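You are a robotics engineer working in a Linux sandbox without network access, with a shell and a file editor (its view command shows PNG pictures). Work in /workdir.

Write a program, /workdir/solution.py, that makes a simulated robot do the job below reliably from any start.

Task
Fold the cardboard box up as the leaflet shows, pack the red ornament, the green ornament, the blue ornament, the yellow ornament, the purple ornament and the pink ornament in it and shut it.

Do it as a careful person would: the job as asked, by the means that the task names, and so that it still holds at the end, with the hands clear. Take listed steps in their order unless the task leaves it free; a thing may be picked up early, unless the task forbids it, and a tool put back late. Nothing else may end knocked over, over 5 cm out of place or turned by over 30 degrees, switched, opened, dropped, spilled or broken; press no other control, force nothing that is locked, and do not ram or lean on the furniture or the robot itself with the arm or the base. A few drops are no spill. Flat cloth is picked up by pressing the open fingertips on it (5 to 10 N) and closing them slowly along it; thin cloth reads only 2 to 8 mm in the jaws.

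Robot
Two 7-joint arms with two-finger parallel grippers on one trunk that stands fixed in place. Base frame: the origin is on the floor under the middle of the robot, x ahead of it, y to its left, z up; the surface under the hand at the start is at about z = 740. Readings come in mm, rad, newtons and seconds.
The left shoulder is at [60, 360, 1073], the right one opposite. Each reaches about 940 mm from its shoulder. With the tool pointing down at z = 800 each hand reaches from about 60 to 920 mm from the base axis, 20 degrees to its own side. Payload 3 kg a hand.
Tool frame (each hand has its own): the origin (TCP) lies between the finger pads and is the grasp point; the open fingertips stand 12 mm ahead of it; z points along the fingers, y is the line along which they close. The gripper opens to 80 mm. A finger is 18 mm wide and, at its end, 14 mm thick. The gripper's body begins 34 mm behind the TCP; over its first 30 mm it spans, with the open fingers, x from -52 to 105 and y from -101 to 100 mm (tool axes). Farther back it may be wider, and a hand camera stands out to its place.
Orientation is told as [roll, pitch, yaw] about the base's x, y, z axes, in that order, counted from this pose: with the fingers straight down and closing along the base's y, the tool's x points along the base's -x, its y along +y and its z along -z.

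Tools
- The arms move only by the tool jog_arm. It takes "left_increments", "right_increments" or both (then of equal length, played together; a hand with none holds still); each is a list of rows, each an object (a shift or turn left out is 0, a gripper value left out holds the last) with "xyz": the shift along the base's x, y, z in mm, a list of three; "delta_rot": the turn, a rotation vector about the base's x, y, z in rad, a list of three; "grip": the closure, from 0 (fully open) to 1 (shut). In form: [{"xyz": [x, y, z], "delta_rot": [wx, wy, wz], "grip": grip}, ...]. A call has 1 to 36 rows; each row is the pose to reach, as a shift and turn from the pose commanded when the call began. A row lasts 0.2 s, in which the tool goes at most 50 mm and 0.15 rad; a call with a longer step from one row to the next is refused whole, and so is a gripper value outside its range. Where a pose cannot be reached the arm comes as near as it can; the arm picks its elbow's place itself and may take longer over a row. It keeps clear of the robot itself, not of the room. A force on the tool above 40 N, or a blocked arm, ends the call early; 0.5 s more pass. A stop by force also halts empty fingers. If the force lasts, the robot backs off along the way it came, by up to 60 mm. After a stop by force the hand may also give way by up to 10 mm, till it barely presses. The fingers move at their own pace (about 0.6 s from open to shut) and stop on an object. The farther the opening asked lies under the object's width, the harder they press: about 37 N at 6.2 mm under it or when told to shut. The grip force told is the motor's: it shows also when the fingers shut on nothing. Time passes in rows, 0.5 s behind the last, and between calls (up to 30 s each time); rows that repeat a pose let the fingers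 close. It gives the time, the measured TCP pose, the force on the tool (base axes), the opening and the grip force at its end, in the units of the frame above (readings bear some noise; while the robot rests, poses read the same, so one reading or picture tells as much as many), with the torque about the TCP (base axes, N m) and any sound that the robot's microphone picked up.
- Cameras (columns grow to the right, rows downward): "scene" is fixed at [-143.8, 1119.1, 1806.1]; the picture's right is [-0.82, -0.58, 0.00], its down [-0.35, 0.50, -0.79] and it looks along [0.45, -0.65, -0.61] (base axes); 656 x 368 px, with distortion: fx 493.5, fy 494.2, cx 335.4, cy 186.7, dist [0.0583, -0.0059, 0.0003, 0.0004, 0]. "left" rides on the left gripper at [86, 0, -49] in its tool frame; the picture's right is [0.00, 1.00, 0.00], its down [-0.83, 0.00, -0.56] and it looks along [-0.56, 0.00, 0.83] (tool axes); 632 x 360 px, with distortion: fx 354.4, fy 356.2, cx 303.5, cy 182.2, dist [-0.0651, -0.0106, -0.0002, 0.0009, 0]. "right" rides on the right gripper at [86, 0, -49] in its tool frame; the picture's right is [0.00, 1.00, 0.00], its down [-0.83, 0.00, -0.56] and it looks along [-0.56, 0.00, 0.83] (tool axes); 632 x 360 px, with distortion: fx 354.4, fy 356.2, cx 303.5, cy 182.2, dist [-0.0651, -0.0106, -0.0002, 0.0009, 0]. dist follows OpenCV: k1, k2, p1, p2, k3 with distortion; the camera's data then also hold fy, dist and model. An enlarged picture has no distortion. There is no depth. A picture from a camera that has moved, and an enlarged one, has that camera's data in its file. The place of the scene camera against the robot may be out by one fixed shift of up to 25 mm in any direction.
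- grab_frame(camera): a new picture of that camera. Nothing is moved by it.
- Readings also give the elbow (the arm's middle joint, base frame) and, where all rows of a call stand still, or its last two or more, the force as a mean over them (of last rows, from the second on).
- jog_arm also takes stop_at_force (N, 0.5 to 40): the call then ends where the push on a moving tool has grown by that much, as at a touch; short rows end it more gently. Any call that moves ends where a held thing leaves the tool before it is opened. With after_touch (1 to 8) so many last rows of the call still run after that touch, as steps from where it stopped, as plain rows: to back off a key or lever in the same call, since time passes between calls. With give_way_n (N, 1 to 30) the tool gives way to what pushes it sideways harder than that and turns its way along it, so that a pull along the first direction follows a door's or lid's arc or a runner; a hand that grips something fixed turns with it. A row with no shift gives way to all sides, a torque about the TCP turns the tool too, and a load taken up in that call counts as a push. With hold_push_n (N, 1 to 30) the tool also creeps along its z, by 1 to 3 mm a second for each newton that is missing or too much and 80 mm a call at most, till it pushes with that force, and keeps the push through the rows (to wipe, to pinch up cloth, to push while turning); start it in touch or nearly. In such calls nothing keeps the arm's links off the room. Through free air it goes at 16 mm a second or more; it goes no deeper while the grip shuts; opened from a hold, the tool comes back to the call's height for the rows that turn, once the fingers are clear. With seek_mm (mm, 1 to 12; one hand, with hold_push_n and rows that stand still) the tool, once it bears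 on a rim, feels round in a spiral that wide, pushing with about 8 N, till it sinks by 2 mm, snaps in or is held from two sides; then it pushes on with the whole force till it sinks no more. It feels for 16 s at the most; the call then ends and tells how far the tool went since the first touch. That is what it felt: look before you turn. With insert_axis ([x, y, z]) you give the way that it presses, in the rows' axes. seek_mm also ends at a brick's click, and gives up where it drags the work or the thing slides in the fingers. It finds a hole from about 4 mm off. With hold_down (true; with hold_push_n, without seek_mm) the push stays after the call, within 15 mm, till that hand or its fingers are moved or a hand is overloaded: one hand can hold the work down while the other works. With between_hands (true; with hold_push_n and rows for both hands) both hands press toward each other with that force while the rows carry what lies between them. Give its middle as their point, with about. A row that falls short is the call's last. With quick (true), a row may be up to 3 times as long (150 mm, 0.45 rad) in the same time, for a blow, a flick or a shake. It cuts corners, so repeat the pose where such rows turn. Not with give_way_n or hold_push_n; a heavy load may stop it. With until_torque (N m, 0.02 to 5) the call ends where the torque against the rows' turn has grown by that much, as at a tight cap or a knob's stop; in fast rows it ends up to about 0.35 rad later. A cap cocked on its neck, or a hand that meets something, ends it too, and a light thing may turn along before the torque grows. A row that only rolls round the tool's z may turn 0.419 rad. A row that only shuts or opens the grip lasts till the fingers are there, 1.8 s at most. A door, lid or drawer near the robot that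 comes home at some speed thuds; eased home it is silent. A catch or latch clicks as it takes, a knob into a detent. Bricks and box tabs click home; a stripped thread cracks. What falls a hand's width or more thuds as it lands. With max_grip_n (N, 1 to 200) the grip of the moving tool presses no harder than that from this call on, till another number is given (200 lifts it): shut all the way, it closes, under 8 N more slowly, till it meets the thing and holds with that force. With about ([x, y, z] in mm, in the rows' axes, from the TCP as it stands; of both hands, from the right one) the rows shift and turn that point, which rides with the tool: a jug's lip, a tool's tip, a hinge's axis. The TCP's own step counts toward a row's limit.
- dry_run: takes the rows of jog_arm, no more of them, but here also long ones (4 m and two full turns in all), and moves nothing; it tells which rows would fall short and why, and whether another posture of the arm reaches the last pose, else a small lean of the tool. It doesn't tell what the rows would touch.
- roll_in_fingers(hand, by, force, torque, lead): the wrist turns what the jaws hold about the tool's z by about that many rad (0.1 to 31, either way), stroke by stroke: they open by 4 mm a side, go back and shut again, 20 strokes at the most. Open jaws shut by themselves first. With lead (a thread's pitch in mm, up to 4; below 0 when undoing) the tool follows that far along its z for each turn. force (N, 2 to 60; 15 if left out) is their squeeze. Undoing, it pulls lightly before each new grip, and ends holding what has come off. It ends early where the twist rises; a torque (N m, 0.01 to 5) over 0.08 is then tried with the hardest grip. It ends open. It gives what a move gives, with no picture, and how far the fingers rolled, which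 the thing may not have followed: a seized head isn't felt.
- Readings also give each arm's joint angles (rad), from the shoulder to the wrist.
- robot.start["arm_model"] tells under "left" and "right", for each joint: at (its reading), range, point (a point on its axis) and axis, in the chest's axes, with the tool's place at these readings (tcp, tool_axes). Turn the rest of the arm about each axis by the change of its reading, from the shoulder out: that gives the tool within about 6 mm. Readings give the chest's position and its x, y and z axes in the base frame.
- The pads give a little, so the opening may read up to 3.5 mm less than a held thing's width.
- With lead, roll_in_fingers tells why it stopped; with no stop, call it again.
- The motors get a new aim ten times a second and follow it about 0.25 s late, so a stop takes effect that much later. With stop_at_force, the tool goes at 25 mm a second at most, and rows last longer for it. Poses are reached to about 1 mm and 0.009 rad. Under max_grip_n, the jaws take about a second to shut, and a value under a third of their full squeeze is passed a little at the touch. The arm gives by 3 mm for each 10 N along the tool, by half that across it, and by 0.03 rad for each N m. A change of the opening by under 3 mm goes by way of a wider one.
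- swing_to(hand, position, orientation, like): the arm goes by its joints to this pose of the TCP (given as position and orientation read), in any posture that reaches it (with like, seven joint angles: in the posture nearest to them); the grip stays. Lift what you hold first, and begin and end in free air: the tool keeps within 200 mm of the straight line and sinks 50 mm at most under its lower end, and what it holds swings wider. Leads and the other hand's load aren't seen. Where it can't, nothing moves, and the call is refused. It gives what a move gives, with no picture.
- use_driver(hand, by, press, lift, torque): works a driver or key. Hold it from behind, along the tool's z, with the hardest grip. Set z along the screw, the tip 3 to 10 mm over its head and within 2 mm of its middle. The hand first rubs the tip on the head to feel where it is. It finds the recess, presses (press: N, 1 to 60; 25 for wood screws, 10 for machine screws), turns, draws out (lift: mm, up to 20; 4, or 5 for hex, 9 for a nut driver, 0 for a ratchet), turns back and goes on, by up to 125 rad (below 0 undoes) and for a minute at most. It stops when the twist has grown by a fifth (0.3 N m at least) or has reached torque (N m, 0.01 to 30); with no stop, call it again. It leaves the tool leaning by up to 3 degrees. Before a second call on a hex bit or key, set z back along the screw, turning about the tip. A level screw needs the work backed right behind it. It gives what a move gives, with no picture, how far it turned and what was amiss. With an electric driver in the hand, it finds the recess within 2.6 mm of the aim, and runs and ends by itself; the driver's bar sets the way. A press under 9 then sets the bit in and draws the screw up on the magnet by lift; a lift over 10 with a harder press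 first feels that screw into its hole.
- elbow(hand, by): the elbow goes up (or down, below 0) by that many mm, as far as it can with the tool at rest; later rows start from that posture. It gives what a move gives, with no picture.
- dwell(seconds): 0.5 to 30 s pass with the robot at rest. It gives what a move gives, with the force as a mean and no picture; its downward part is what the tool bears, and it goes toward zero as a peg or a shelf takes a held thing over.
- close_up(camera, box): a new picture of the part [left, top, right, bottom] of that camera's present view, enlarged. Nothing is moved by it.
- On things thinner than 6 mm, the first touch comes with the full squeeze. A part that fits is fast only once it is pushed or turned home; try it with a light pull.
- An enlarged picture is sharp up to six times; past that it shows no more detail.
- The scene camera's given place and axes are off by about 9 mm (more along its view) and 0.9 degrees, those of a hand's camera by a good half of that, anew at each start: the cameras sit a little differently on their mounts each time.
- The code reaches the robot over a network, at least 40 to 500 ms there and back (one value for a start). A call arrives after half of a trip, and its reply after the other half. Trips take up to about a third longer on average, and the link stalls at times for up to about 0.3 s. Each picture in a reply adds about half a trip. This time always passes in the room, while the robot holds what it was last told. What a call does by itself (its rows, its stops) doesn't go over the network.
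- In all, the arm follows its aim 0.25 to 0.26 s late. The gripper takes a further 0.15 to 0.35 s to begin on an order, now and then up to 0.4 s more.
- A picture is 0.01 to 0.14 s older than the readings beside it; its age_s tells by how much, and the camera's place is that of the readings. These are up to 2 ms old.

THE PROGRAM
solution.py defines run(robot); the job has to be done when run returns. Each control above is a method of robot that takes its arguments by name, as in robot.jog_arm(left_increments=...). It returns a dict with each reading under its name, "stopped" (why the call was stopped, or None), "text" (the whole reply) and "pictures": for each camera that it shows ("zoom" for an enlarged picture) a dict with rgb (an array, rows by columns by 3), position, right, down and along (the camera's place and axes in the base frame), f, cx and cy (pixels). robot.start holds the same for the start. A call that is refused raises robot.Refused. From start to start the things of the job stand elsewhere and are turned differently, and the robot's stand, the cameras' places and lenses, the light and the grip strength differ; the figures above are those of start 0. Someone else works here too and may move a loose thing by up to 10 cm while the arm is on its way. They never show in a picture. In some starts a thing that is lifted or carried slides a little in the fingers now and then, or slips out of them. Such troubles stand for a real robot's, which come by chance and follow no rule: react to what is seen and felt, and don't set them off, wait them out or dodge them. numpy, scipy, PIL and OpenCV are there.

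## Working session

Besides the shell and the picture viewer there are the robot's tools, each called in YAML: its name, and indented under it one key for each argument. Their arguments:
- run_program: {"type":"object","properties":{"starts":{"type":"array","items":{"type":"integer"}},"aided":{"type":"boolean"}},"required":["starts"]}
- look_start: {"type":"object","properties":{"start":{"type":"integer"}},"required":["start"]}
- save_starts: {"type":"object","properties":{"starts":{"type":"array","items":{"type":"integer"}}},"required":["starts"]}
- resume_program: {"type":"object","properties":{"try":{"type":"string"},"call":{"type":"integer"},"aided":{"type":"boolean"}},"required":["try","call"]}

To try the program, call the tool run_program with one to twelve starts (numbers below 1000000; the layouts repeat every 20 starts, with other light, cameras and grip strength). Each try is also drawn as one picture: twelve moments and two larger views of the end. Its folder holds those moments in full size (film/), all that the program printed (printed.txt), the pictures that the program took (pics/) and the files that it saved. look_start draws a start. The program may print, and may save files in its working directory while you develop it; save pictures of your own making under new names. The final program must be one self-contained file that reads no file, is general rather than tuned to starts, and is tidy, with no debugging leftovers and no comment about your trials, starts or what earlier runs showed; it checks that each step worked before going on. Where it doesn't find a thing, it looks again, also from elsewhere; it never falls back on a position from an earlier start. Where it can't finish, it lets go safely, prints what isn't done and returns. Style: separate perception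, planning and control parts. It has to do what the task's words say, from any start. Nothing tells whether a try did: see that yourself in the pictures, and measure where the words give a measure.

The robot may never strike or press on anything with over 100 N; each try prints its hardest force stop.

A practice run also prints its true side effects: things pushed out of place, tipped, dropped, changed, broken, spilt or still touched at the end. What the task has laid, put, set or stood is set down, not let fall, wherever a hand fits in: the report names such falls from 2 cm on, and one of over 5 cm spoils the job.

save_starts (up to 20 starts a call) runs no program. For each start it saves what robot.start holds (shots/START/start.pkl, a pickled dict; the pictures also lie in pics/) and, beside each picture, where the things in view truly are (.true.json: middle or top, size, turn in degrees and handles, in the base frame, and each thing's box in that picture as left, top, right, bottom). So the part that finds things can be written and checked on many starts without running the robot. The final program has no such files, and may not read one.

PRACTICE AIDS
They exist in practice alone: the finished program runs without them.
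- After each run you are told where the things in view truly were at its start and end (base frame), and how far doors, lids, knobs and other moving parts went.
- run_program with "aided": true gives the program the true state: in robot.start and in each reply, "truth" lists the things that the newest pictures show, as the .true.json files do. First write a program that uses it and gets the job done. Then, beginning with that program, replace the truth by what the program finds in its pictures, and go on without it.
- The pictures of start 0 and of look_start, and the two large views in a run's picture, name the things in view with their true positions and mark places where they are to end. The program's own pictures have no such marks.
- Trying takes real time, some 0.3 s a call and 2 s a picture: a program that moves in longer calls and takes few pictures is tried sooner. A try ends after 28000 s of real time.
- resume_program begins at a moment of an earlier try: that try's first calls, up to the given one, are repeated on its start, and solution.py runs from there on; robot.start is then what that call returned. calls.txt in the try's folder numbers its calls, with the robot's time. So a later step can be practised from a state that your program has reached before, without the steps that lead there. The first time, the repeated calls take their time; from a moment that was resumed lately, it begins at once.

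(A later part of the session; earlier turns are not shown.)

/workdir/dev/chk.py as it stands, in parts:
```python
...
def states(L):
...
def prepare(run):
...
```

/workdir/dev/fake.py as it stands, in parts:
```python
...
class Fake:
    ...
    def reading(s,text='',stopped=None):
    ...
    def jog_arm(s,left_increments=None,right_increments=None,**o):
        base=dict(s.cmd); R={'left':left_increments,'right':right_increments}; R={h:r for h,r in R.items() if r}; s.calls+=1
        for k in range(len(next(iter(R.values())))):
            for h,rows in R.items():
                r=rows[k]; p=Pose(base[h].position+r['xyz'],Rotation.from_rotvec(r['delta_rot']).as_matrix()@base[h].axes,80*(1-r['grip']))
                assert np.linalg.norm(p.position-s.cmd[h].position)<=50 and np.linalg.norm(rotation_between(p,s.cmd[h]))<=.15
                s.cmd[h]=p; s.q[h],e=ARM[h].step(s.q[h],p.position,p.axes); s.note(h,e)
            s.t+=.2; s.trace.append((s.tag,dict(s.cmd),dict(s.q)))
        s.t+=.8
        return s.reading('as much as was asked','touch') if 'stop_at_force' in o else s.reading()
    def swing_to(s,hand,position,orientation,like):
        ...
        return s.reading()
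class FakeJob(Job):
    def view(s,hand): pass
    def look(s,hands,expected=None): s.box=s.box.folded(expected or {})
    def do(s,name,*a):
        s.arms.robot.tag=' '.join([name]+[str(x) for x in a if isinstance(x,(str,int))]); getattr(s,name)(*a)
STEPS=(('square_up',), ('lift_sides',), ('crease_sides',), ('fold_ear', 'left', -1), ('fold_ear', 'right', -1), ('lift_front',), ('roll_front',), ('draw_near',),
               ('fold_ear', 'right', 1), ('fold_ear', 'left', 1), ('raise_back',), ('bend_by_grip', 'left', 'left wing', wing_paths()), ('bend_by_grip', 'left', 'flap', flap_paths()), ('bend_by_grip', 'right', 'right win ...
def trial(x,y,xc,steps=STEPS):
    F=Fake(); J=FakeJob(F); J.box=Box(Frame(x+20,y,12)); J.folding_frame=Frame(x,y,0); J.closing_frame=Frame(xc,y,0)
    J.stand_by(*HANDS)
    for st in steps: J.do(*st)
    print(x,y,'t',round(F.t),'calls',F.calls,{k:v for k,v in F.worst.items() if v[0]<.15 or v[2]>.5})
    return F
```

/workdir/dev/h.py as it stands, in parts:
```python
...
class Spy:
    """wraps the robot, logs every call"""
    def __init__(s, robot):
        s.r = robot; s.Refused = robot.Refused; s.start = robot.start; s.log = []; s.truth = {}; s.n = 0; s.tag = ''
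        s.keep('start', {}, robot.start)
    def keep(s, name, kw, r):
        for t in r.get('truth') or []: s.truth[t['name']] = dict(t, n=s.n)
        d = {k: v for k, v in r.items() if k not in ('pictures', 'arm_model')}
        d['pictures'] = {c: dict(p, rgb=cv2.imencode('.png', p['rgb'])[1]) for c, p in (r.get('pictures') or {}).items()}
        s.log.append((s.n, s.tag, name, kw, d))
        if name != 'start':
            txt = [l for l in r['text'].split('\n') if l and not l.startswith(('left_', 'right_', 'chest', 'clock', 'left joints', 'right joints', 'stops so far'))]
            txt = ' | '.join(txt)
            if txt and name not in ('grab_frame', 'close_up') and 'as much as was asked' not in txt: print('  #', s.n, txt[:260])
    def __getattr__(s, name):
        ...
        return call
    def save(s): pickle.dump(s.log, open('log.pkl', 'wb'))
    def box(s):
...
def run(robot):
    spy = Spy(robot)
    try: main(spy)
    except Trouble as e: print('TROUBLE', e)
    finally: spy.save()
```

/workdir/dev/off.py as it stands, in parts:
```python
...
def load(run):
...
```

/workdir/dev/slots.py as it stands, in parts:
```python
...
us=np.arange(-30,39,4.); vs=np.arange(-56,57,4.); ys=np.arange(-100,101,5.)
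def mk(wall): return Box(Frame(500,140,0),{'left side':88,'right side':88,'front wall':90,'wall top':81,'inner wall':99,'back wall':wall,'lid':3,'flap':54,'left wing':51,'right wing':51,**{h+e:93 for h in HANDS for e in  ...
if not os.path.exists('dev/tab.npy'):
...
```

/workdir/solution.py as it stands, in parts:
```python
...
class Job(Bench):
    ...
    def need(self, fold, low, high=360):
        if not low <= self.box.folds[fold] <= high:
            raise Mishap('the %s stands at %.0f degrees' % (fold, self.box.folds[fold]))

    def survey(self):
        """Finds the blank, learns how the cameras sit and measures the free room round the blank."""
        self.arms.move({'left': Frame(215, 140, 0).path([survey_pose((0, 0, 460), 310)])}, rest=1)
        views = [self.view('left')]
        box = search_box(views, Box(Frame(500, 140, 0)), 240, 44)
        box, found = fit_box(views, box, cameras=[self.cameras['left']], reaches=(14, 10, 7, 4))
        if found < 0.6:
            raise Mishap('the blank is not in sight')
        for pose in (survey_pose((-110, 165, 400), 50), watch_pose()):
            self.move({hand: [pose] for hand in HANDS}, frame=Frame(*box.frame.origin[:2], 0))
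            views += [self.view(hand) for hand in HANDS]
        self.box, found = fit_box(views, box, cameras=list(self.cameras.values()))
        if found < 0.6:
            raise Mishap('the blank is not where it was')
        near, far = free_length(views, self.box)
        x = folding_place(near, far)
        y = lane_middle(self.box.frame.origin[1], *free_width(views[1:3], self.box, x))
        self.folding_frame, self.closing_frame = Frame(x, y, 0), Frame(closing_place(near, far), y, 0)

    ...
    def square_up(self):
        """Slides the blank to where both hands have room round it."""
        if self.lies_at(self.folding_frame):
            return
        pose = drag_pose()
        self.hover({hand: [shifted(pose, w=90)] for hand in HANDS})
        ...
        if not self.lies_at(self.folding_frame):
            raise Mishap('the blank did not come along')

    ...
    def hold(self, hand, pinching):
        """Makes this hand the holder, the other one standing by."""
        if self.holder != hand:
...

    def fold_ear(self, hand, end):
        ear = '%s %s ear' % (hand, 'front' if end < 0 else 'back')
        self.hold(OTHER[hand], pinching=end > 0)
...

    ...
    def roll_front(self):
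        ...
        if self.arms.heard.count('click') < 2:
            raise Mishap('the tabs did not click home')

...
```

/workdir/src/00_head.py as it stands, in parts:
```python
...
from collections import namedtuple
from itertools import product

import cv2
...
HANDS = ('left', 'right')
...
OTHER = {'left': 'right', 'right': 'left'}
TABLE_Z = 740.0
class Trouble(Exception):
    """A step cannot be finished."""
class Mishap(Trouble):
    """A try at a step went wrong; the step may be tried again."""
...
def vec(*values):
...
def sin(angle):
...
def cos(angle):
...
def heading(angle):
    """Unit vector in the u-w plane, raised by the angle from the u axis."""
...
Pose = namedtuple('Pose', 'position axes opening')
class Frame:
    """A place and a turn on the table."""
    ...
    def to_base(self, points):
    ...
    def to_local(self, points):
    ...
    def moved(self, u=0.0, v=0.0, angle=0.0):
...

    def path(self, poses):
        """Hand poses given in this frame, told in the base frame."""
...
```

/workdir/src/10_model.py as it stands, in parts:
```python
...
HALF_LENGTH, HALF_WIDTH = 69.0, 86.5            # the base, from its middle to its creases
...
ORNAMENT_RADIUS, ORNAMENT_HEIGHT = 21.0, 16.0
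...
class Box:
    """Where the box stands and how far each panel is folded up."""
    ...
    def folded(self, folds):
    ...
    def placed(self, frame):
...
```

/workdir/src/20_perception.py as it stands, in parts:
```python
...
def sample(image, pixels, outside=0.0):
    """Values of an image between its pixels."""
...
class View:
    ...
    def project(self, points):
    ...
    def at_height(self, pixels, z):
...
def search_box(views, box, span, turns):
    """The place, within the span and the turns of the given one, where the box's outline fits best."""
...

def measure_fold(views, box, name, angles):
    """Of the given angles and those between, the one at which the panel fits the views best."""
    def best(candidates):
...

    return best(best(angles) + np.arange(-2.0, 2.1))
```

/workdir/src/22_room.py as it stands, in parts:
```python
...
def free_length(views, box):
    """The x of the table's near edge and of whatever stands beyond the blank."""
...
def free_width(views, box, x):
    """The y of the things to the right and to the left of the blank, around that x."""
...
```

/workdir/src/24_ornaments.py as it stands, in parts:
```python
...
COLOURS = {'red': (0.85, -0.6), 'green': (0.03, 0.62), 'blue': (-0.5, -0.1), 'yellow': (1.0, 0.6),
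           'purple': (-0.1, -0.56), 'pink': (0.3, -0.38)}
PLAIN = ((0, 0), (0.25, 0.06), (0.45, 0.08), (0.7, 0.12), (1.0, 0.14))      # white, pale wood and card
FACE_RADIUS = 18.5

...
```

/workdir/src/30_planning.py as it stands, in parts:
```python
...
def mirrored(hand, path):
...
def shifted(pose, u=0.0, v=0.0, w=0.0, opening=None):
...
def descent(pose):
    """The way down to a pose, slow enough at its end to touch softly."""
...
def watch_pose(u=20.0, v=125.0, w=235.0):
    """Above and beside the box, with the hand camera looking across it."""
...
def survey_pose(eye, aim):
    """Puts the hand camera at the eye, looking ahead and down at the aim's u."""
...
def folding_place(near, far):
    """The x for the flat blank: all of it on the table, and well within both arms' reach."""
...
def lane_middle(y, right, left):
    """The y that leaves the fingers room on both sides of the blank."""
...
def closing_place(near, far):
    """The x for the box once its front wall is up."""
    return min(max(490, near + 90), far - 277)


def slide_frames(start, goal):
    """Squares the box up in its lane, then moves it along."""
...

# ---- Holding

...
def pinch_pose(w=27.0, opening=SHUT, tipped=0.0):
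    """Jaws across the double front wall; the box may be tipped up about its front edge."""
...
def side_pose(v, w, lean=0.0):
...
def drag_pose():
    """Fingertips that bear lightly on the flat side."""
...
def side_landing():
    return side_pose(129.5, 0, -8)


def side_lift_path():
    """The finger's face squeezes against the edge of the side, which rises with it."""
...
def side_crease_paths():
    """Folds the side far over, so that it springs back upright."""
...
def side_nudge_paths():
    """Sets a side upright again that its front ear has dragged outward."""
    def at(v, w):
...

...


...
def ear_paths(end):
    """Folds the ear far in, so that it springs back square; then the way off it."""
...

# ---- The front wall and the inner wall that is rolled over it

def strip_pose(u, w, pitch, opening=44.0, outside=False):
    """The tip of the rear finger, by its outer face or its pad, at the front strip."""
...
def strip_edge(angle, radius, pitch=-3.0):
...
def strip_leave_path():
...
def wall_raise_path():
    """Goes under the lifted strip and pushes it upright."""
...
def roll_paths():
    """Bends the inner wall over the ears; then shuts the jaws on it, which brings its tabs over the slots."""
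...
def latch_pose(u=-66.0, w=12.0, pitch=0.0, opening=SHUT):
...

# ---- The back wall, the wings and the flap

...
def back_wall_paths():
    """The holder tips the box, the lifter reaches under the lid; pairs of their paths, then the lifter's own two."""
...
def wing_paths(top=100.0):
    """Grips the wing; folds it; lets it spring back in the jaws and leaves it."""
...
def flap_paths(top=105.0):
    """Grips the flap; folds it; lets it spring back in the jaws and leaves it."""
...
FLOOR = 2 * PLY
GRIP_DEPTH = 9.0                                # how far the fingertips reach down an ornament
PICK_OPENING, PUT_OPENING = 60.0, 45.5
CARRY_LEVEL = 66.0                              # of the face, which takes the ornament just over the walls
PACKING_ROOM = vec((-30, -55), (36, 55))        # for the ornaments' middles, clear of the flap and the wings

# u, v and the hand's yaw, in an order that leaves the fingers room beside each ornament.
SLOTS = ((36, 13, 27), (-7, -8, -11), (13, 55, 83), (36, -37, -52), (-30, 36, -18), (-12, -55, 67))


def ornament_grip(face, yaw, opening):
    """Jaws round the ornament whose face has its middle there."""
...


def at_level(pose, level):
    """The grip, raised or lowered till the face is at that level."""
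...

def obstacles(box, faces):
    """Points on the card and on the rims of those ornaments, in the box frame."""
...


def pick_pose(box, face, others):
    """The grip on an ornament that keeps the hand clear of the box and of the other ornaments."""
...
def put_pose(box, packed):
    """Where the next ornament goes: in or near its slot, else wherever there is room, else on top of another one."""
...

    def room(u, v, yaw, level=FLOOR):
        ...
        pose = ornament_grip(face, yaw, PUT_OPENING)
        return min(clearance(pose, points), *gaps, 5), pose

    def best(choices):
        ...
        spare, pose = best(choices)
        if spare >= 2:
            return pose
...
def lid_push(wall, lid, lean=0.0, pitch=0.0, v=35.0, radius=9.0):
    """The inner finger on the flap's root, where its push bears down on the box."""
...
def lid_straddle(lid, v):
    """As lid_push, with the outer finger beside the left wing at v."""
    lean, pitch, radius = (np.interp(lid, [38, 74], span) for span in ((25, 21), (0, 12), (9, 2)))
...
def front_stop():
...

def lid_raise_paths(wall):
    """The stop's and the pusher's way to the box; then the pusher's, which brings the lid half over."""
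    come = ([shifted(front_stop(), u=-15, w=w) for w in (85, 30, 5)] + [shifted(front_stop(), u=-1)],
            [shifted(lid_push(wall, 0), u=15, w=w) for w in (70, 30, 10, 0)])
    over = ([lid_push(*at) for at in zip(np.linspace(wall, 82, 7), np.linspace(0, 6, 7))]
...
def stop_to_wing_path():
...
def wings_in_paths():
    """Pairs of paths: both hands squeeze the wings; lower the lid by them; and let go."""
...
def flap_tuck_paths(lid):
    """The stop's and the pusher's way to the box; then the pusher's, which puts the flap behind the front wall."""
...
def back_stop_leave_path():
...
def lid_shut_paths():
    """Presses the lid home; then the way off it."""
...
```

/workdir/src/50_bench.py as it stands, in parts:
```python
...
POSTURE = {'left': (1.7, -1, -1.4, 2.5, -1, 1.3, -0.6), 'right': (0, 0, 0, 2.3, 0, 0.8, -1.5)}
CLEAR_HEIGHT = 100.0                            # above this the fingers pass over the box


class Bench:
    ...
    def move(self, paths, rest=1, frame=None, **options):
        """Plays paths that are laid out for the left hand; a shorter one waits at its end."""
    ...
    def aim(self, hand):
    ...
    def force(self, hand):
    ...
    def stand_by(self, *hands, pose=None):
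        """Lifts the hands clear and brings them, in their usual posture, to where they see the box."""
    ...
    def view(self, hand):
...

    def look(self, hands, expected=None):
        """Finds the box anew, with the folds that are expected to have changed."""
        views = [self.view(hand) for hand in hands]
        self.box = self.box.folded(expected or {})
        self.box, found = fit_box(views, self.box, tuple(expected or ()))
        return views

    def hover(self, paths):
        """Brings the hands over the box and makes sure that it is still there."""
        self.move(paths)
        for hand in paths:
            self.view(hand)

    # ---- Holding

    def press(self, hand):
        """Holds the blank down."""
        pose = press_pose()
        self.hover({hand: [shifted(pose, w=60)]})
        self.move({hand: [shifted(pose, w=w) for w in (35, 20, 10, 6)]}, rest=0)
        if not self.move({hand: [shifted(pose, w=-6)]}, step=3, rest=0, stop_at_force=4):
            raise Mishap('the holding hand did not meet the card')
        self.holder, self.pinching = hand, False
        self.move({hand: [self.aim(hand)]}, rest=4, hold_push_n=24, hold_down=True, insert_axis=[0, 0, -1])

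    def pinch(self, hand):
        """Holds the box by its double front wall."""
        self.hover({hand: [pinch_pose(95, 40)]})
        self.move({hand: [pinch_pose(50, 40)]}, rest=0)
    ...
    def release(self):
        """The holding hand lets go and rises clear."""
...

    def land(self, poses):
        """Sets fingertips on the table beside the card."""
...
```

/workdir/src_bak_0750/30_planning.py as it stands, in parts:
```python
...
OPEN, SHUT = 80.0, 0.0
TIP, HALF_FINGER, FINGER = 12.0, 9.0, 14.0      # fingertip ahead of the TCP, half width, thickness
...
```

```bash
cd /workdir && python3 - <<'EOF'
def sub(f, a, b):
    s=open(f).read(); assert s.count(a)==1, (f,a,s.count(a)); open(f,'w').write(s.replace(a,b))
P='src/30_planning.py'
sub(P,'SLOTS = ((36, 13, 27), (-7, -8, -11), (13, 55, 83), (36, -37, -52), (-30, 36, -18), (-12, -55, 67))','SLOTS = ((1, -9, -20), (38, 19, 30), (38, -38, -35), (8, 55, 88), (-30, 27, -5), (-11, -55, 66))')
sub(P,'vec((-30, -55), (36, 55))','vec((-30, -55), (38, 55))')
sub(P,'*gaps, 5), pose','*gaps, 4), pose')
sub(P,'if spare >= 2:','if spare >= 1.5:')
sub(P,'''def ornament_grip(''','''# From where the right hand looks for ornaments: beside the box, over it, then farther afield.
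SEARCH_PLACES = ((0, 300), (0, 30), (0, 170), (-150, 200), (150, 300), (0, 430), (-150, 30), (0, -100))


def in_box(face):
    return abs(face[0]) < HALF_LENGTH - 10 and abs(face[1]) < HALF_WIDTH - 10


def well_packed(face):
    """Whether an ornament lies where the wings and the flap can pass it."""
    return np.all(np.abs(face[:2] - np.clip(face[:2], *PACKING_ROOM)) < (4, 4)) or face[0] > 0 and in_box(face) and abs(face[1]) < 59


def ornament_grip(''')
sub(P,'''def obstacles(''','''def carry_path(start, end):
    """From one grip's place to above another's, low and clear of the raised lid."""
    outer = max(start.position[1], end.position[1], key=abs)
    gate = Pose(vec(0, np.clip(outer, -150, 150), 0), end.axes, start.opening)
    return [at_level(pose, CARRY_LEVEL)._replace(opening=start.opening) for pose in (start, gate, end)]


def obstacles(''')
sub(P,'''def lid_raise_paths(wall):
    """The stop's and the pusher's way to the box; then the pusher's, which brings the lid half over."""
    come = ([shifted(front_stop(), u=-15, w=w) for w in (85, 30, 5)] + [shifted(front_stop(), u=-1)],
            [shifted(lid_push(wall, 0), u=15, w=w) for w in (70, 30, 10, 0)])''','''def lid_raise_paths(wall):
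    """The pusher's and the stop's way to the box; then the pusher's, which brings the lid half over."""
    come = ([shifted(lid_push(wall, 0), u=15, w=w) for w in (70, 30, 10, 0)],
            [shifted(front_stop(), u=-15, w=w) for w in (85, 30, 5)] + [shifted(front_stop(), u=-1)])''')

O='src/24_ornaments.py'
s=open(O).read()
s=s[:s.index('FACE_RADIUS =')]+'''FACE_RADIUS = 18.0


def fit_face(view, colour, centre):
    """Fits a level circle to the face's outline.  Returns its centre and the share of the outline that fits.

    Only from near by does the circle's size tell its height.
    """
    ring = vec(*[(cos(a), sin(a), 0) for a in range(0, 360, 6)])
    contrast = vec(*COLOURS[colour]) - PLAIN[1]
    strength = ((view.chroma - PLAIN[1]) @ contrast / (contrast @ contrast)).astype(np.float32)
    height, found = centre[2], 0.0
    slack = 12 if np.linalg.norm(centre - view.place) < 190 else 0.01
    for reach in (7, 3):
        radii = FACE_RADIUS + np.arange(-reach, reach, 0.25)
        pixels = view.project(centre + radii[:, None] * ring[:, None])
        values = np.clip(sample(strength, pixels, np.nan), 0, 1)
        fall = np.nan_to_num(values[:, :-6] - values[:, 6:]) * np.linspace(1, 1.3, len(radii) - 6)
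        edge = pixels[np.arange(len(ring)), fall.argmax(1) + 3][fall.max(1) > 0.35]
        if len(edge) < 12:
            return centre, 0.0

        def misses(c):
            return np.append(np.linalg.norm(view.at_height(edge, c[2]) - c, axis=1) - FACE_RADIUS, (c[2] - height) / slack)

        fit = least_squares(misses, centre, loss='cauchy', f_scale=0.4)
        centre, found = fit.x, np.sum(np.abs(fit.fun[:-1]) < 1.2) / len(ring)
    return centre, found


def round_patches(view, mask, z):
    """The middles of the mask's patches that would be as big as an ornament's face at that height."""
    closed = cv2.morphologyEx(mask, cv2.MORPH_CLOSE, np.ones((3, 3)))
    for contour in cv2.findContours(closed, cv2.RETR_EXTERNAL, cv2.CHAIN_APPROX_SIMPLE)[0]:
        hull = cv2.convexHull(contour)[:, 0]
        outline = view.at_height(hull.astype(float), z)[:, :2].astype(np.float32)
        middle, radius = cv2.minEnclosingCircle(outline)
        if len(hull) > 4 and 14 < radius < 26 and cv2.contourArea(outline) > 550:
            if mask[cv2.fillConvexPoly(np.zeros_like(mask), hull, 1) > 0].mean() > 0.45:
                yield vec(*middle, z)


def find_ornaments(view, level):
    """The middle of each coloured face in the view; they are expected about that high above the table."""
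    shades = vec(*COLOURS.values(), *PLAIN).astype(np.float32)
    nearest = np.sum((view.chroma[..., None, :] - shades) ** 2, -1).argmin(-1)
    faces = {}
    for index, colour in enumerate(COLOURS):
        mask = ((nearest == index) & (view.light > 3.1)).astype(np.uint8)
        fits = [fit_face(view, colour, middle) for middle in round_patches(view, mask, TABLE_Z + level)]
        face, found = max(fits, key=lambda fit: fit[1], default=(None, 0))
        if found > 0.45:
            faces[colour] = face
    return faces
'''
open(O,'w').write(s)

B='src/50_bench.py'
s=open(B).read()
i=s.index('    def look(self'); j=s.index('    # ---- Holding')
s=s[:i]+'''    def look(self, hands, expected=None):
        """Finds the box anew and measures the folds that are expected to have changed."""
        views = [self.view(hand) for hand in hands]
        box = self.box.folded(expected or {})
        box, found = fit_box(views, box)
        if found < WELL_FOUND and not self.holder:
            box, found = max((box, found), fit_box(views, search_box(views, box, 112, 32)), key=lambda fit: fit[1])
        for fold in expected or ():
            box = box.folded({fold: measure_fold(views, box, fold)})
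        if expected:
            box, found = fit_box(views, box)
        if found < 0.45:
            raise Mishap('the box is not in sight')
        self.box = box

    def check_place(self, hands):
        """Makes sure that the box is still where it was, and returns where it is seen now."""
        box, found = fit_box([self.view(hand) for hand in hands], self.box)
        if found < WELL_FOUND or not box.frame.near(self.box.frame, 5, 2):
            raise Mishap('the box is not where it was')
        return box

    def hover(self, paths):
        """Brings the hands over the box and checks its place before they go down."""
        self.move(paths)
        self.check_place(HANDS)

'''+s[j:]
s=s.replace('''CLEAR_HEIGHT = 100.0                            # above this the fingers pass over the box
''','''CLEAR_HEIGHT = 100.0                            # above this the fingers pass over the box
WELL_FOUND = 0.6                                # share of the box's outline
''')
s=s.replace('step=3, rest=0, stop_at_force=4','step=1.5, rest=0, stop_at_force=4')
i=s.index('    def land(')
s=s[:i].rstrip()+'\n'
open(B,'w').write(s)
sub('src/00_head.py','''    def path(self, poses):''','''    def near(self, other, distance, angle):
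        return np.linalg.norm(self.origin - other.origin) < distance and abs(self.angle - other.angle) < angle

    def path(self, poses):''')
sub('src/20_perception.py','''def measure_fold(views, box, name, angles):
    """Of the given angles and those between, the one at which the panel fits the views best."""''','''def measure_fold(views, box, name):
    """The angle at which the panel fits the views best."""''')
sub('src/20_perception.py','''    return best(best(angles) + np.arange(-2.0, 2.1))''','''    return best(best(range(-40, 131, 3) if 'ear' in name else range(-3, 116, 3)) + np.arange(-2.0, 2.1))''')
EOF
cat > src/60_job.py <<'EOF'


# ======================================================================================
# Control: the job, step by step
# ======================================================================================

SIDES = tuple(hand + ' side' for hand in HANDS)
EARS = tuple('%s %s ear' % (hand, end) for hand in HANDS for end in ('front', 'back'))
WINGS = tuple(hand + ' wing' for hand in HANDS)


class Folding(Bench):
    """The steps that fold the box up.  Each checks its outcome and raises Mishap if it is to be tried again."""

    def need(self, fold, low, high=360):
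        if not low <= self.box.folds[fold] <= high:
            raise Mishap('the %s stands at %.0f degrees' % (fold, self.box.folds[fold]))

    def survey(self):
        """Finds the blank, learns how the cameras sit and measures the free room round the blank."""
        self.arms.move({'left': Frame(215, 140, 0).path([survey_pose((0, 0, 460), 310)])}, rest=1)
        views = [self.view('left')]
        box = search_box(views, Box(Frame(500, 140, 0)), 240, 44)
        box, found = fit_box(views, box, cameras=[self.cameras['left']], reaches=(14, 10, 7, 4))
        if found < WELL_FOUND:
            raise Mishap('the blank is not in sight')
        for pose in (survey_pose((-110, 165, 400), 50), watch_pose()):
            self.move({hand: [pose] for hand in HANDS}, frame=Frame(*box.frame.origin[:2], 0))
            views += [self.view(hand) for hand in HANDS]
        self.box, found = fit_box(views, box, cameras=list(self.cameras.values()))
        if found < WELL_FOUND:
            raise Mishap('the blank is not where it was')
        near, far = free_length(views, self.box)
        x = folding_place(near, far)
        y = lane_middle(self.box.frame.origin[1], *free_width(views[1:3], self.box, x))
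        self.folding_frame, self.closing_frame = Frame(x, y, 0), Frame(closing_place(near, far), y, 0)

    def square_up(self):
        """Slides the blank to where both hands have room round it."""
        start, goal = self.box.frame, self.folding_frame
        if start.near(goal, 7, 4):
            return
        self.hover({hand: [shifted(drag_pose(), w=90)] for hand in HANDS})
        self.move({hand: descent(drag_pose()) for hand in HANDS})
        frames = slide_frames(start, goal.moved(angle=0.3 * (goal.angle - start.angle)))    # the card lags in a turn
        self.arms.move({hand: [frame.path(mirrored(hand, [drag_pose()]))[0] for frame in frames] for hand in HANDS},
                       step=5, rest=1)
        self.box = self.box.placed(goal)
        self.stand_by(*HANDS)
        self.look(HANDS)
        if not self.box.frame.near(goal, 7, 4):
            raise Mishap('the blank did not come along')

    def lift_sides(self):
        if max(self.box.folds[side] for side in SIDES) < 5:
            self.square_up()
        self.hover({hand: [shifted(side_landing(), w=90)] for hand in HANDS})
        self.move({hand: descent(side_landing()) for hand in HANDS})
        self.move({hand: side_lift_path() for hand in HANDS})
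        self.stand_by(*HANDS)
        self.look(HANDS, dict.fromkeys(SIDES, 30))
        for side in SIDES:
            self.need(side, 18)

    def crease_sides(self):
        over, back = side_crease_paths()
        self.hover({hand: over[:1] for hand in HANDS})
        self.move({hand: over for hand in HANDS}, rest=18)
        self.move({hand: back for hand in HANDS}, rest=0)
        self.stand_by(*HANDS)
        self.look(HANDS, {**dict.fromkeys(SIDES, 88), **dict.fromkeys(EARS, -20)})
        for side in SIDES:
            self.need(side, 81)

    def hold(self, hand, pinching):
        """Makes this hand the holder, the other one standing by."""
        if self.holder == hand:
            return
        if self.holder:
            self.release()
            self.stand_by(OTHER[hand])
            self.look(HANDS)
        if not pinching:
            return self.press(hand)
        self.pinch(hand)
        if not self.box.frame.near(self.closing_frame, 15, 5):
            frames = slide_frames(self.box.frame, self.closing_frame)
            self.arms.move({hand: [frame.path(mirrored(hand, [pinch_pose()]))[0] for frame in frames]}, rest=1)
            self.box = self.box.placed(self.closing_frame)
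            self.stand_by(OTHER[hand])
            self.look([OTHER[hand]])

    def fold_ear(self, hand, end):
        ear = '%s %s ear' % (hand, 'front' if end < 0 else 'back')
        self.hold(OTHER[hand], pinching=end > 0)
        over, back = ear_paths(end)
        self.move({hand: over}, rest=22)
        self.move({hand: back}, rest=0)
        if end < 0:
            push, leave = side_nudge_paths()
            self.move({hand: push}, rest=6)
            self.move({hand: leave}, rest=0)
        self.stand_by(hand)
        self.look([hand], {ear: 92, hand + ' side': 88})
        self.need(ear, 80)

    def lift_front(self):
        hand = 'right'
        self.hold('left', pinching=False)
        start = strip_pose(-157, -1, -3, outside=True)
        self.move({hand: [shifted(start, w=130), shifted(start, w=70)] + descent(start)})
        self.move({hand: [strip_pose(-147.5, -0.8, -3, outside=True)]}, step=3)
        radius = 78.5
        for low, high in ((0, 8), (8, 18), (18, 30), (30, 43), (43, 56)):
            self.move({hand: [strip_edge(a, radius) for a in np.linspace(low, high, 4)[1:]]}, rest=2)
            radius += np.clip((self.force(hand) @ heading(180 - high) - 4.8) * 0.45, -2, 2)
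        self.move({hand: strip_leave_path()}, rest=0)
        self.stand_by(hand, pose=watch_pose(-70))
        self.look([hand], {'front wall': 20})
        self.need('front wall', 10)

    def roll_front(self):
        hand = 'right'
        self.hold('left', pinching=False)
        raising, (bend, down) = wall_raise_path(), roll_paths()
        self.move({hand: [shifted(raising[0], w=60)] + raising})
        self.move({hand: bend})
        self.release()
        self.move({'left': [watch_pose(60, 160, 150)]}, rest=0)
        self.arms.heard = ''
        self.move({hand: down}, rest=0)
        self.move({hand: [latch_pose(-50, 13, -8, 27)]}, step=4)
        self.move({hand: [latch_pose(-62, 12, -8)]}, step=4, rest=3)
        self.move({hand: [latch_pose(pitch=-3), latch_pose()]}, rest=2)
        self.move({hand: [latch_pose()]}, rest=3, max_grip_n=6)
        self.move({hand: [latch_pose(w=7)]}, step=2, rest=3)
        self.move({hand: [latch_pose(-46, 11, 0, 40)]}, max_grip_n=200)
        self.stand_by(*HANDS)
        self.box = self.box.folded({'front wall': 90, 'wall top': 81, 'inner wall': 99})
        self.look(HANDS)
        if self.arms.heard.count('click') < 2:
            raise Mishap('the tabs did not click home')

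    def raise_back(self):
        self.hold('left', pinching=True)
        tipping, lowering, up, down = back_wall_paths()
        self.move(dict(zip(HANDS, tipping)))
        self.move(dict(zip(HANDS, lowering)))
        self.move({'right': up}, rest=20)
        self.move({'right': down}, rest=0)
        self.stand_by('right', pose=watch_pose(70))
        self.look(['right'], {'back wall': 44, 'lid': 3})
        self.need('back wall', 33)

    def bend_by_grip(self, hand, fold):
        self.hold(OTHER[hand], pinching=True)
        grip, bend, leave = flap_paths() if fold == 'flap' else wing_paths()
        self.move({hand: grip}, rest=3)
        self.move({hand: bend}, rest=3)
        self.move({hand: leave}, rest=0)
        self.stand_by(hand, pose=watch_pose(70))
        self.look([hand], {fold: 52, 'back wall': 44})
        self.need(fold, 38)


class Packing(Folding):
    """The steps that put the ornaments in, with the right hand while the left one watches."""

    def __init__(self, robot):
        super().__init__(robot)
        self.loose, self.packed = {}, {}        # the faces' middles: in the base frame; in the box frame

    def reach(self, path, **options):
        return self.move({'right': mirrored('right', path)}, **options)

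    def note_ornaments(self, level=22.0):
        """Notes where the ornaments lie that the right hand sees, and returns their colours."""
        faces = find_ornaments(self.view('right'), level)
        for colour, face in faces.items():
            self.forget(colour)
            if in_box(self.box.frame.to_local(face)):
                self.packed[colour] = self.box.frame.to_local(face)
            else:
                self.loose[colour] = face
        return list(faces)

    def forget(self, colour):
        self.loose.pop(colour, None)
        self.packed.pop(colour, None)

    def faces(self):
        return {**{colour: self.box.frame.to_local(face) for colour, face in self.loose.items()}, **self.packed}

    def find(self, colour):
        for u, v in SEARCH_PLACES:
            if colour not in self.faces():
                self.stand_by('right', pose=watch_pose(u, v, 200))
                self.note_ornaments()
        if colour not in self.faces():
            raise Mishap('the %s ornament is not in sight' % colour)

    def carrying(self):
        return abs(self.pose('right').opening - 2 * ORNAMENT_RADIUS) < 6

    def pick(self, colour):
        """Grips the ornament and returns the pose in which it did."""
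        others = self.faces()
        face = others.pop(colour)
        grip = pick_pose(self.box, face, list(others.values()))
        here = mirrored('right', [self.aim('right')])[0]
        way = carry_path(here._replace(opening=grip.opening), grip)[1:2] if abs(here.position[1]) < 130 else []
        self.reach([shifted(pose, w=20) for pose in way] + [at_level(grip, CARRY_LEVEL + 6)])
        self.forget(colour)
        self.note_ornaments()
        seen = self.faces().get(colour)
        if seen is None or np.linalg.norm((seen - face)[:2]) > 15:
            raise Mishap('the %s ornament is not where it was' % colour)
        self.forget(colour)
        grip = grip._replace(position=grip.position + seen - face)
        self.reach([shifted(grip, w=w) for w in (40, 25)])
        if self.reach([grip], step=4, stop_at_force=4):
            raise Mishap('the fingers met something beside the %s ornament' % colour)
        grip = grip._replace(opening=SHUT)
        self.reach([grip], max_grip_n=20)
        if not self.carrying():
            raise Mishap('the fingers missed the %s ornament' % colour)
        return grip

    def set_down(self, pose):
        """Lowers the ornament from above till it bears on something, and lets go there if that is low enough."""
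        path = [at_level(pose, CARRY_LEVEL - 1), shifted(pose, w=14)] + descent(shifted(pose, w=-3))[2:]
        self.reach([step._replace(opening=SHUT) for step in path], step=5, stop_at_force=3)
        height = self.pose('right').position[2] - pose.position[2]
        if height > 12:
            raise Mishap('something is in the way, %.0f mm above the ornament\'s place' % height)
        here = self.aim('right')._replace(opening=PUT_OPENING)
        self.move({'right': [here]})
        self.move({'right': [shifted(here, w=12), at_level(here, CARRY_LEVEL + 6)]})

    def pack(self, colour):
        self.find(colour)
        if colour in self.packed and well_packed(self.packed[colour]):
            return
        grip = self.pick(colour)
        try:
            slot = put_pose(self.box, list(self.packed.values()))
            self.reach(carry_path(grip, slot))
            self.box = self.check_place(HANDS)
            if not self.carrying():
                raise Mishap('the %s ornament slipped out of the fingers' % colour)
            self.set_down(slot)
        except Trouble:
            if self.carrying() and self.aim('right').opening == SHUT:
                self.reach(carry_path(mirrored('right', [self.aim('right')])[0], grip))
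                self.set_down(grip)
            raise
        self.packed[colour] = slot.position - (TIP - GRIP_DEPTH) * W
        self.note_ornaments(FLOOR + ORNAMENT_HEIGHT)

    def pack_all(self):
        """Packs what isn't in the box yet and then looks in."""
        self.release()
        self.stand_by('left', pose=watch_pose(20, 180, 300))
        self.stand_by('right', pose=watch_pose(70))
        self.look(HANDS)
        for colour in COLOURS:
            self.pack(colour)
        self.stand_by('right', pose=watch_pose(0, 30, 200))
        self.look(HANDS)
        self.packed = {}
        self.note_ornaments(FLOOR + ORNAMENT_HEIGHT)
        for colour in COLOURS:
            if colour not in self.packed or not well_packed(self.packed[colour]):
                raise Mishap('the %s ornament does not lie well in the box' % colour)


class Job(Packing):
    """The steps that shut the box, and the order of all steps."""

    def put_wings_in(self):
        self.stand_by(*HANDS, pose=watch_pose(40))
        self.look(HANDS, {'back wall': self.box.folds['back wall']})
        come, over = lid_raise_paths(self.box.folds['back wall'])
        self.hover({hand: path[:1] for hand, path in zip(HANDS, come)})
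        self.move(dict(zip(HANDS, come)))
        self.move({'left': over})
        self.move({'right': stop_to_wing_path()})
        for paths in wings_in_paths():
            self.move(dict(zip(HANDS, paths)))
        self.stand_by(*HANDS)
        self.box = self.box.folded({'back wall': 90}).placed(self.box.frame.moved(u=5))
        self.look(HANDS, {'lid': 73, **dict.fromkeys(WINGS, 90), 'flap': 54})
        self.need('lid', 62)
        for wing in WINGS:
            self.need(wing, 82)

    def shut_lid(self):
        come, tuck = flap_tuck_paths(self.box.folds['lid'])
        self.hover({hand: path[:1] for hand, path in zip(HANDS, come)})
        self.move(dict(zip(HANDS, come)))
        self.move({'right': tuck})
        self.move({'left': back_stop_leave_path()})
        press, leave = lid_shut_paths()
        self.move({'right': press}, rest=10)
        self.move({'right': leave}, rest=0)
        self.stand_by(*HANDS)
        self.look(HANDS, {'lid': 90, 'flap': 90})
        self.need('lid', 86)
        self.need('flap', 70)

    def steps(self):
        """What each step does, the step, and the folds that may have changed if it goes wrong."""
        return [('find the blank', self.survey, ()),
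                ('lift the sides', self.lift_sides, SIDES),
                ('fold the sides up', self.crease_sides, SIDES + EARS),
                *[('fold the %s front ear in' % hand, partial(self.fold_ear, hand, -1), (hand + ' front ear',)) for hand in HANDS],
                ('lift the front wall', self.lift_front, ('front wall',)),
                ('roll the front wall over', self.roll_front, ('front wall', 'wall top', 'inner wall')),
                *[('fold the %s back ear in' % hand, partial(self.fold_ear, hand, 1), (hand + ' back ear',)) for hand in HANDS],
                ('raise the back wall', self.raise_back, ('back wall', 'lid')),
                *[('fold the ' + fold, partial(self.bend_by_grip, hand, fold), (fold, 'back wall'))
                  for hand, fold in (('right', 'right wing'), ('left', 'left wing'), ('left', 'flap'))],
                ('pack the ornaments', self.pack_all, ()),
                ('put the wings in', self.put_wings_in, ('back wall', 'lid', 'flap') + WINGS),
                ('shut the lid', self.shut_lid, ('back wall', 'lid', 'flap'))]

    def let_go(self):
        """Opens the jaws a little where they are, and draws both hands back."""
        self.release()
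        for hand in HANDS:
            pose = self.aim(hand)
            if pose.position[2] < 200:
                self.move({hand: [pose._replace(opening=min(self.pose(hand).opening + 8, OPEN))]}, max_grip_n=200)
        self.stand_by(*HANDS)

    def attempt(self, step, folds, tries=4):
        for tried in range(1, tries + 1):
            try:
                if tried > 1:
                    self.let_go()
                    self.look(HANDS, {fold: self.box.folds[fold] for fold in folds})
                return step()
            except Mishap as mishap:
                print('Try %d: %s.' % (tried, mishap))
        raise Trouble('it went wrong %d times' % tries)


def run(robot):
    job = Job(robot)
    steps = job.steps()
    for done, (task, step, folds) in enumerate(steps):
        try:
            job.attempt(step, folds)
        except (Trouble, robot.Refused) as trouble:
            print('Could not %s: %s.' % (task, trouble))
            print('Not done: %s.' % ', '.join(task for task, *_ in steps[done:]))
            with suppress(Trouble, robot.Refused):
                job.let_go()
            return
    print('The box is folded, packed and shut.')
EOF
python3 - <<'EOF'
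def sub(f, a, b):
    s=open(f).read(); assert s.count(a)==1, (f,a,s.count(a)); open(f,'w').write(s.replace(a,b))
sub('/workdir/src/00_head.py','from itertools import product\n','from contextlib import suppress\nfrom functools import partial\nfrom itertools import product\n')
sub('/workdir/src/30_planning.py','return side_pose(129.5, 0, -8)','return side_pose(129.5, -1, -8)')
EOF
cat > dev/t.py <<'EOF'


# ---- dev: the real program, with the truth printed beside its estimates
def tname(n): return 'cardboard box ' + n.replace(' wing', ' lid wing').replace('flap', 'lid flap')
def short(n): return ''.join(w[0] for w in n.split())
_fit = fit_box
def fit_box(*a, **k):
    r = _fit(*a, **k); fit_box.found = r[1]; fit_box.box = r[0]; return r
class DevJob(Job):
    def __init__(s, robot):
        super().__init__(robot); s.spy = robot
    def say(s, what):
        T = s.spy.truth; e = ''
        if 'cardboard box' in T:
            B = s.spy.box(); f = fit_box.box.frame; e = 'err %s %.1f' % (B.to_local(f.origin)[:2], f.angle - B.angle)
        s.spy.out('%3d %4.0fs %s found %.2f %s' % (s.spy.n, s.arms.reading['clock'], what, fit_box.found, e))
    def look(s, hands, expected=None):
        try: super().look(hands, expected)
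        finally:
            T = s.spy.truth; s.spy.state(s)
            s.say('look %s ' % ''.join(h[0] for h in hands) + ' '.join('%s %.0f/%s' % (short(n), s.box.folds[n], '%.0f' % T[tname(n)]['now'] + '?' * (T[tname(n)]['n'] <= s.spy.n - len(hands)) if tname(n) in T else '-') for n in expected or ()))
    def check_place(s, hands):
        try: return super().check_place(hands)
        finally: s.spy.state(s); s.say('check')
    def note_ornaments(s, *a):
        r = super().note_ornaments(*a); T = s.spy.truth; F = s.faces(); out = []
        for c in r:
            t = T.get(c + ' ornament'); p = s.box.frame.to_base(F[c])
            out.append('%s %s' % (c[:3], p - t['centre'] - vec(0, 0, 8) if t else F[c]))
        s.spy.out('%3d orn ' % s.spy.n + ' '.join(out)); return r
    def attempt(s, step, folds, **k):
        f = getattr(step, 'func', step); s.spy.tag = ' '.join([f.__name__] + [str(x) for x in getattr(step, 'args', ())]); s.spy.out('== ' + s.spy.tag)
        return super().attempt(step, folds, **k)
def go(J, first=0, last=99):
    for task, step, folds in J.steps()[first:last]: J.attempt(step, folds)
    print('ALL DONE %.0f s' % J.arms.reading['clock'])
def resumed(robot, run, call):
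    """job state as it was at that call of that run"""
    J = DevJob(robot); S = [s for n, s in pickle.load(open('/workdir/runs/%s/states.pkl' % run, 'rb')) if n <= call][-1]
    J.box = Box(Frame(*S['frame']), S['folds']); J.holder, J.pinching, J.loose, J.packed = S['holder'], S['pinching'], S['loose'], S['packed']
    J.folding_frame, J.closing_frame = Frame(*S['ff']), Frame(*S['cf'])
    for h in HANDS: J.cameras[h].mount, J.cameras[h].white = S['cams'][h]
    return J
EOF
python3 - <<'EOF'
f='/workdir/dev/h.py'; s=open(f).read()
s=s.replace("s.n = 0; s.tag = ''","s.n = 0; s.tag = ''; s.lines = []; s.states = []")
s=s.replace("print('  #', s.n, txt[:260])","s.out('  # %d %s' % (s.n, txt[:260]))")
s=s.replace("""    def save(s): pickle.dump(s.log, open('log.pkl', 'wb'))""","""    def out(s, t): s.lines.append(t)
    def state(s, J):
        fr = lambda f: (*f.origin[:2], f.angle)
        s.states.append((s.n, dict(frame=fr(J.box.frame), folds=dict(J.box.folds), holder=J.holder, pinching=J.pinching, loose=dict(J.loose), packed=dict(J.packed),
             ff=fr(J.folding_frame), cf=fr(J.closing_frame), cams={h: (c.mount.copy(), c.white) for h, c in J.cameras.items()})))
    def save(s):
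        pickle.dump(s.log, open('log.pkl', 'wb')); pickle.dump(s.states, open('states.pkl', 'wb')); open('dev.txt', 'w').write('\\n'.join(s.lines) + '\\n')""")
s=s.replace("""    spy = Spy(robot)
""","""    global print
    spy = Spy(robot); import builtins
    def print(*a): builtins.print(spy.n, spy.tag, *a); spy.out('!! ' + ' '.join(map(str, a)))
""")
open(f,'w').write(s)
EOF
cat > dev/d3.py <<'EOF'
def main(robot):
    go(DevJob(robot))
EOF
./mk2 dev/t.py dev/d3.py; cat runs/065_start5/calls.txt | tail -5
```

```text
175 304.9 s jog_arm
176 309.4 s jog_arm
177 311.8 s jog_arm
178 313.0 s swing_to
179 313.2 s grab_frame
```

```bash
cd /workdir && python3 - <<'EOF'
f='dev/fake.py'; s=open(f).read()
s=s[:s.index('class FakeJob')]+'''class FakeJob(Job):
    def view(s,hand): pass
    def look(s,hands,expected=None): s.box=s.box.folded(expected or {})
    def check_place(s,hands): return s.box
    def carrying(s): return True
    def note_ornaments(s,level=22):
        for c,p in s.world.items():
            if c not in s.packed: s.loose[c]=p
        if s.done: s.packed=dict(s.done)
        if len(s.packed)==6: s.done=dict(s.packed)
def trial(x,y,xc,xo,yo=-52,first=1):
    F=Fake(); J=FakeJob(F); J.box=Box(Frame(x+20,y,12)); J.folding_frame=Frame(x,y,0); J.closing_frame=Frame(xc,y,0); J.done=None
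    J.world={c:vec(xo+76*(k%3-1),yo-76*(k//3),762) for k,c in enumerate(COLOURS)}
    J.stand_by(*HANDS)
    for task,step,folds in J.steps()[first:]: F.tag=task; step()
    print(x,y,'t',round(F.t),'calls',F.calls,{k:v for k,v in F.worst.items() if v[0]<.12 or v[2]>.5})
    return F
'''
s=s.replace("return s.reading('as much as was asked','touch') if 'stop_at_force' in o else s.reading()","return s.reading('as much as was asked','touch') if 'stop_at_force' in o and not (o['stop_at_force']==4 and s.tag.startswith('pack')) else s.reading()")
open(f,'w').write(s)
EOF
python3 - <<'EOF'
exec(open('/workdir/dev/fake.py').read())
import io,contextlib
for s in range(10):
    t=open(glob.glob('/workdir/runs/061_start%d/printed.txt'%s)[0]).read()
    T={}
    L=load('061_start%d'%s)
    for l in L:
        for t in l[4].get('truth') or []: T[t['name']]=t
    O=np.array([t['centre'] for k,t in T.items() if k.endswith('ornament')]); 
    print(s,T['cardboard box']['centre'][:2],T['cardboard box']['yaw']+90,O.mean(0)[:2],T['blue t-shirt']['centre'][0]-477)
for a in ((500,140,490,510),(583,150,506,610),(450,100,450,410,-93),(400,140,400,410),(536,190,490,560,-23)):
    trial(*a)
EOF
```

```text
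0 [513.0, 139.0] 1.0 [510. -90.] 0.0
1 [458.0, 119.0] -12.0 [ 454. -121.] -50.0
2 [386.0, 134.0] 18.0 [410. -90.] -100.0
3 [524.0, 150.0] -6.0 [499. -86.] 0.0
4 [391.0, 154.0] 8.0 [443.5 -69.5] -100.0
5 [609.0, 150.0] 13.0 [533.83 -79.17] 100.0
6 [388.0, 148.0] -13.0 [478.67 -84.  ] -50.0
7 [459.0, 135.0] 10.0 [489.83 -72.67] -50.0
8 [412.0, 119.0] -5.0 [ 495.5 -128. ] -50.0
9 [432.0, 150.0] 12.0 [494.5 -82. ] -50.0
500 140 t 484 calls 202 {}
583 150 t 492 calls 205 {}
450 100 t 484 calls 202 {}
400 140 t 484 calls 202 {('fold the left front ear in', 'l'): [0.08, 4, 0.1], ('put the wings in', 'l'): [0.09, 4, 0.1], ('put the wings in', 'r'): [0.07, 7, 0.1]}
536 190 t 491 calls 205 {}
```

```bash
cd /workdir && python3 - <<'EOF'
exec(open('/workdir/dev/chk.py').read())
L,Vs,S=prepare('065_start5'); cams={v.hand:v.camera for v in Vs.values()}
b=S[179]; print(b.frame.origin,b.frame.angle,b.folds)
folds=dict(b.folds); folds['back wall']=44
st=dict(frame=(*b.frame.origin[:2],b.frame.angle),folds=folds,holder='left',pinching=True,loose={},packed={},ff=(583,150,0),cf=(506,150,0),cams={h:(c.mount,c.white) for h,c in cams.items()})
pickle.dump([(179,st)],open('runs/065_start5/states.pkl','wb'))
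EOF
cat > dev/d4.py <<'EOF'
def main(robot):
    J = resumed(robot, '065_start5', 179)
    J.arms.aim['left'] = J.arms.aim['left']._replace(opening=0)
    J.bend_by_grip('left', 'flap') if 0 else None
    go(J, 13)
EOF
./mk2 dev/t.py dev/d4.py; python3 - <<'EOF'
exec(open('/workdir/dev/fake.py').read())
for k,s in enumerate(Job(Fake()).steps()): print(k,s[0],end='; ')
EOF
```

```text
[505. 152. 740.] 1.0 {'base': 0.0, 'front wall': 89.5, 'wall top': 81.3, 'inner wall': 99.3, 'back wall': 0.0, 'lid': 3.8, 'flap': 36.5, 'left side': 89.8, 'left front ear': 89.5, 'left back ear': 94.2, 'left tab': 0.0, 'left wing': 51.0, 'right side': 89.6, 'right front ear': 89.5, 'right back ear': 92.6, 'right tab': 0.0, 'right wing': 50.9}
0 find the blank; 1 lift the sides; 2 fold the sides up; 3 fold the left front ear in; 4 fold the right front ear in; 5 lift the front wall; 6 roll the front wall over; 7 fold the left back ear in; 8 fold the right back ear in; 9 raise the back wall; 10 fold the right wing; 11 fold the left wing; 12 fold the flap; 13 pack the ornaments; 14 put the wings in; 15 shut the lid; 
```

```bash
cd /workdir && cat > dev/d4.py <<'EOF'
def main(robot):
    J = resumed(robot, '065_start5', 179)
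    J.arms.aim['left'] = J.arms.aim['left']._replace(opening=0)
    go(J, 12)
EOF
./mk2 dev/t.py dev/d4.py
```

```text
(no output)
```

resume_program:
  try: "065_start5"
  call: 179
  aided: true

```text
start 5: the program ran to its end; ended at 554 s after 166 calls; force stops 0; side effects: none; picture: runs/066_start5/film.png
truly, at the start (base frame, mm): cardboard box middle [609.0, 150.0, 741.0], turned -77.0 degrees; red ornament middle [462.0, -34.0, 754.0], turned -96.0 degrees; cardboard box inside top [611.0, 150.0, 743.0], turned -77.0 degrees; green ornament middle [454.0, -109.0, 754.0], turned -79.0 degrees; blue ornament middle [538.0, -41.0, 754.0], turned -62.0 degrees; yellow ornament middle [530.0, -117.0, 754.0], turned -45.0 degrees; purple ornament middle [613.0, -49.0, 754.0], turned -28.0 degrees; pink ornament middle [606.0, -125.0, 754.0], turned -11.0 degrees; blue t-shirt middle [577.0, -310.0, 766.0]; grey tray middle [568.0, -310.0, 760.0], turned 90.0 degrees; folded red t-shirt middle [813.0, -272.0, 770.0], turned -89.0 degrees; cardboard box left side middle [585.0, 253.0, 741.0], turned to 0.0 degrees (shut 90.0, open 0.0); green t-shirt middle [601.0, 434.0, 766.0]; folded red t-shirt middle [807.0, -268.0, 750.0], turned -91.0 degrees; cardboard box left front ear middle [497.0, 232.0, 741.0], turned to 0.0 degrees (shut 90.0, open 0.0); cardboard box left back ear middle [671.0, 273.0, 741.0], turned to 0.0 degrees (shut 90.0, open 0.0)
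truly, at the end (base frame, mm): cardboard box middle [522.0, 179.0, 741.0], turned -93.0 degrees; red ornament middle [520.0, 173.0, 751.0], turned -166.0 degrees; cardboard box inside top [524.0, 179.0, 743.0], turned -93.0 degrees; green ornament middle [560.0, 201.0, 751.0], turned -99.0 degrees; blue ornament middle [557.0, 142.0, 751.0], turned -145.0 degrees; yellow ornament middle [525.0, 237.0, 751.0], turned 3.0 degrees; purple ornament middle [490.0, 211.0, 751.0], turned -84.0 degrees; pink ornament middle [504.0, 127.0, 751.0], turned 6.0 degrees; cardboard box wall top middle [456.0, 183.0, 781.0], turned to 82.2 degrees (shut 90.0, open 0.0); cardboard box front wall middle [453.0, 183.0, 761.0], turned to 89.3 degrees (shut 90.0, open 0.0); cardboard box inner wall middle [460.0, 182.0, 762.0], turned to 96.7 degrees (shut 90.0, open 0.0); cardboard box left front ear middle [460.0, 245.0, 762.0], turned to 89.7 degrees (shut 90.0, open 0.0); cardboard box lid flap middle [662.0, 171.0, 900.0], turned to 55.1 degrees (shut 90.0, open 0.0); cardboard box left lid wing middle [638.0, 261.0, 836.0], turned to 63.0 degrees (shut 90.0, open 0.0); cardboard box right side middle [517.0, 92.0, 761.0], turned to 89.7 degrees (shut 90.0, open 0.0); cardboard box left side middle [527.0, 266.0, 761.0], turned to 88.2 degrees (shut 90.0, open 0.0)
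truly, parts that move: cardboard box left side turns from 90 (shut) to 0 (open) degrees: 0 at the start, 0 to 153.9 on the way, 88.2 at the end; cardboard box left front ear turns from 90 (shut) to 0 (open) degrees: 0 at the start, -46.5 to 155.6 on the way, 89.7 at the end; cardboard box left back ear turns from 90 (shut) to 0 (open) degrees: 0 at the start, -47 to 162.4 on the way, 94.5 at the end; cardboard box right front ear turns from 90 (shut) to 0 (open) degrees: 0 at the start, -37.8 to 154.8 on the way, 89.5 at the end; cardboard box right side turns from 90 (shut) to 0 (open) degrees: 0 at the start, 0 to 151.4 on the way, 89.7 at the end; cardboard box right back ear turns from 90 (shut) to 0 (open) degrees: 0 at the start, -38.4 to 161.6 on the way, 94.1 at the end; cardboard box back wall turns from 90 (shut) to 0 (open) degrees: -0 at the start, -0 to 42.3 on the way, 42.3 at the end; cardboard box left lid wing turns from 90 (shut) to 0 (open) degrees: 0 at the start, 0 to 99.5 on the way, 63 at the end
125 put_wings_in Try 1: the lid stands at 23 degrees.
138 put_wings_in Try 2: the box is not where it was.
152 put_wings_in Try 3: the box is not where it was.
166 put_wings_in Try 4: the box is not where it was.
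166 put_wings_in TROUBLE it went wrong 4 times
```

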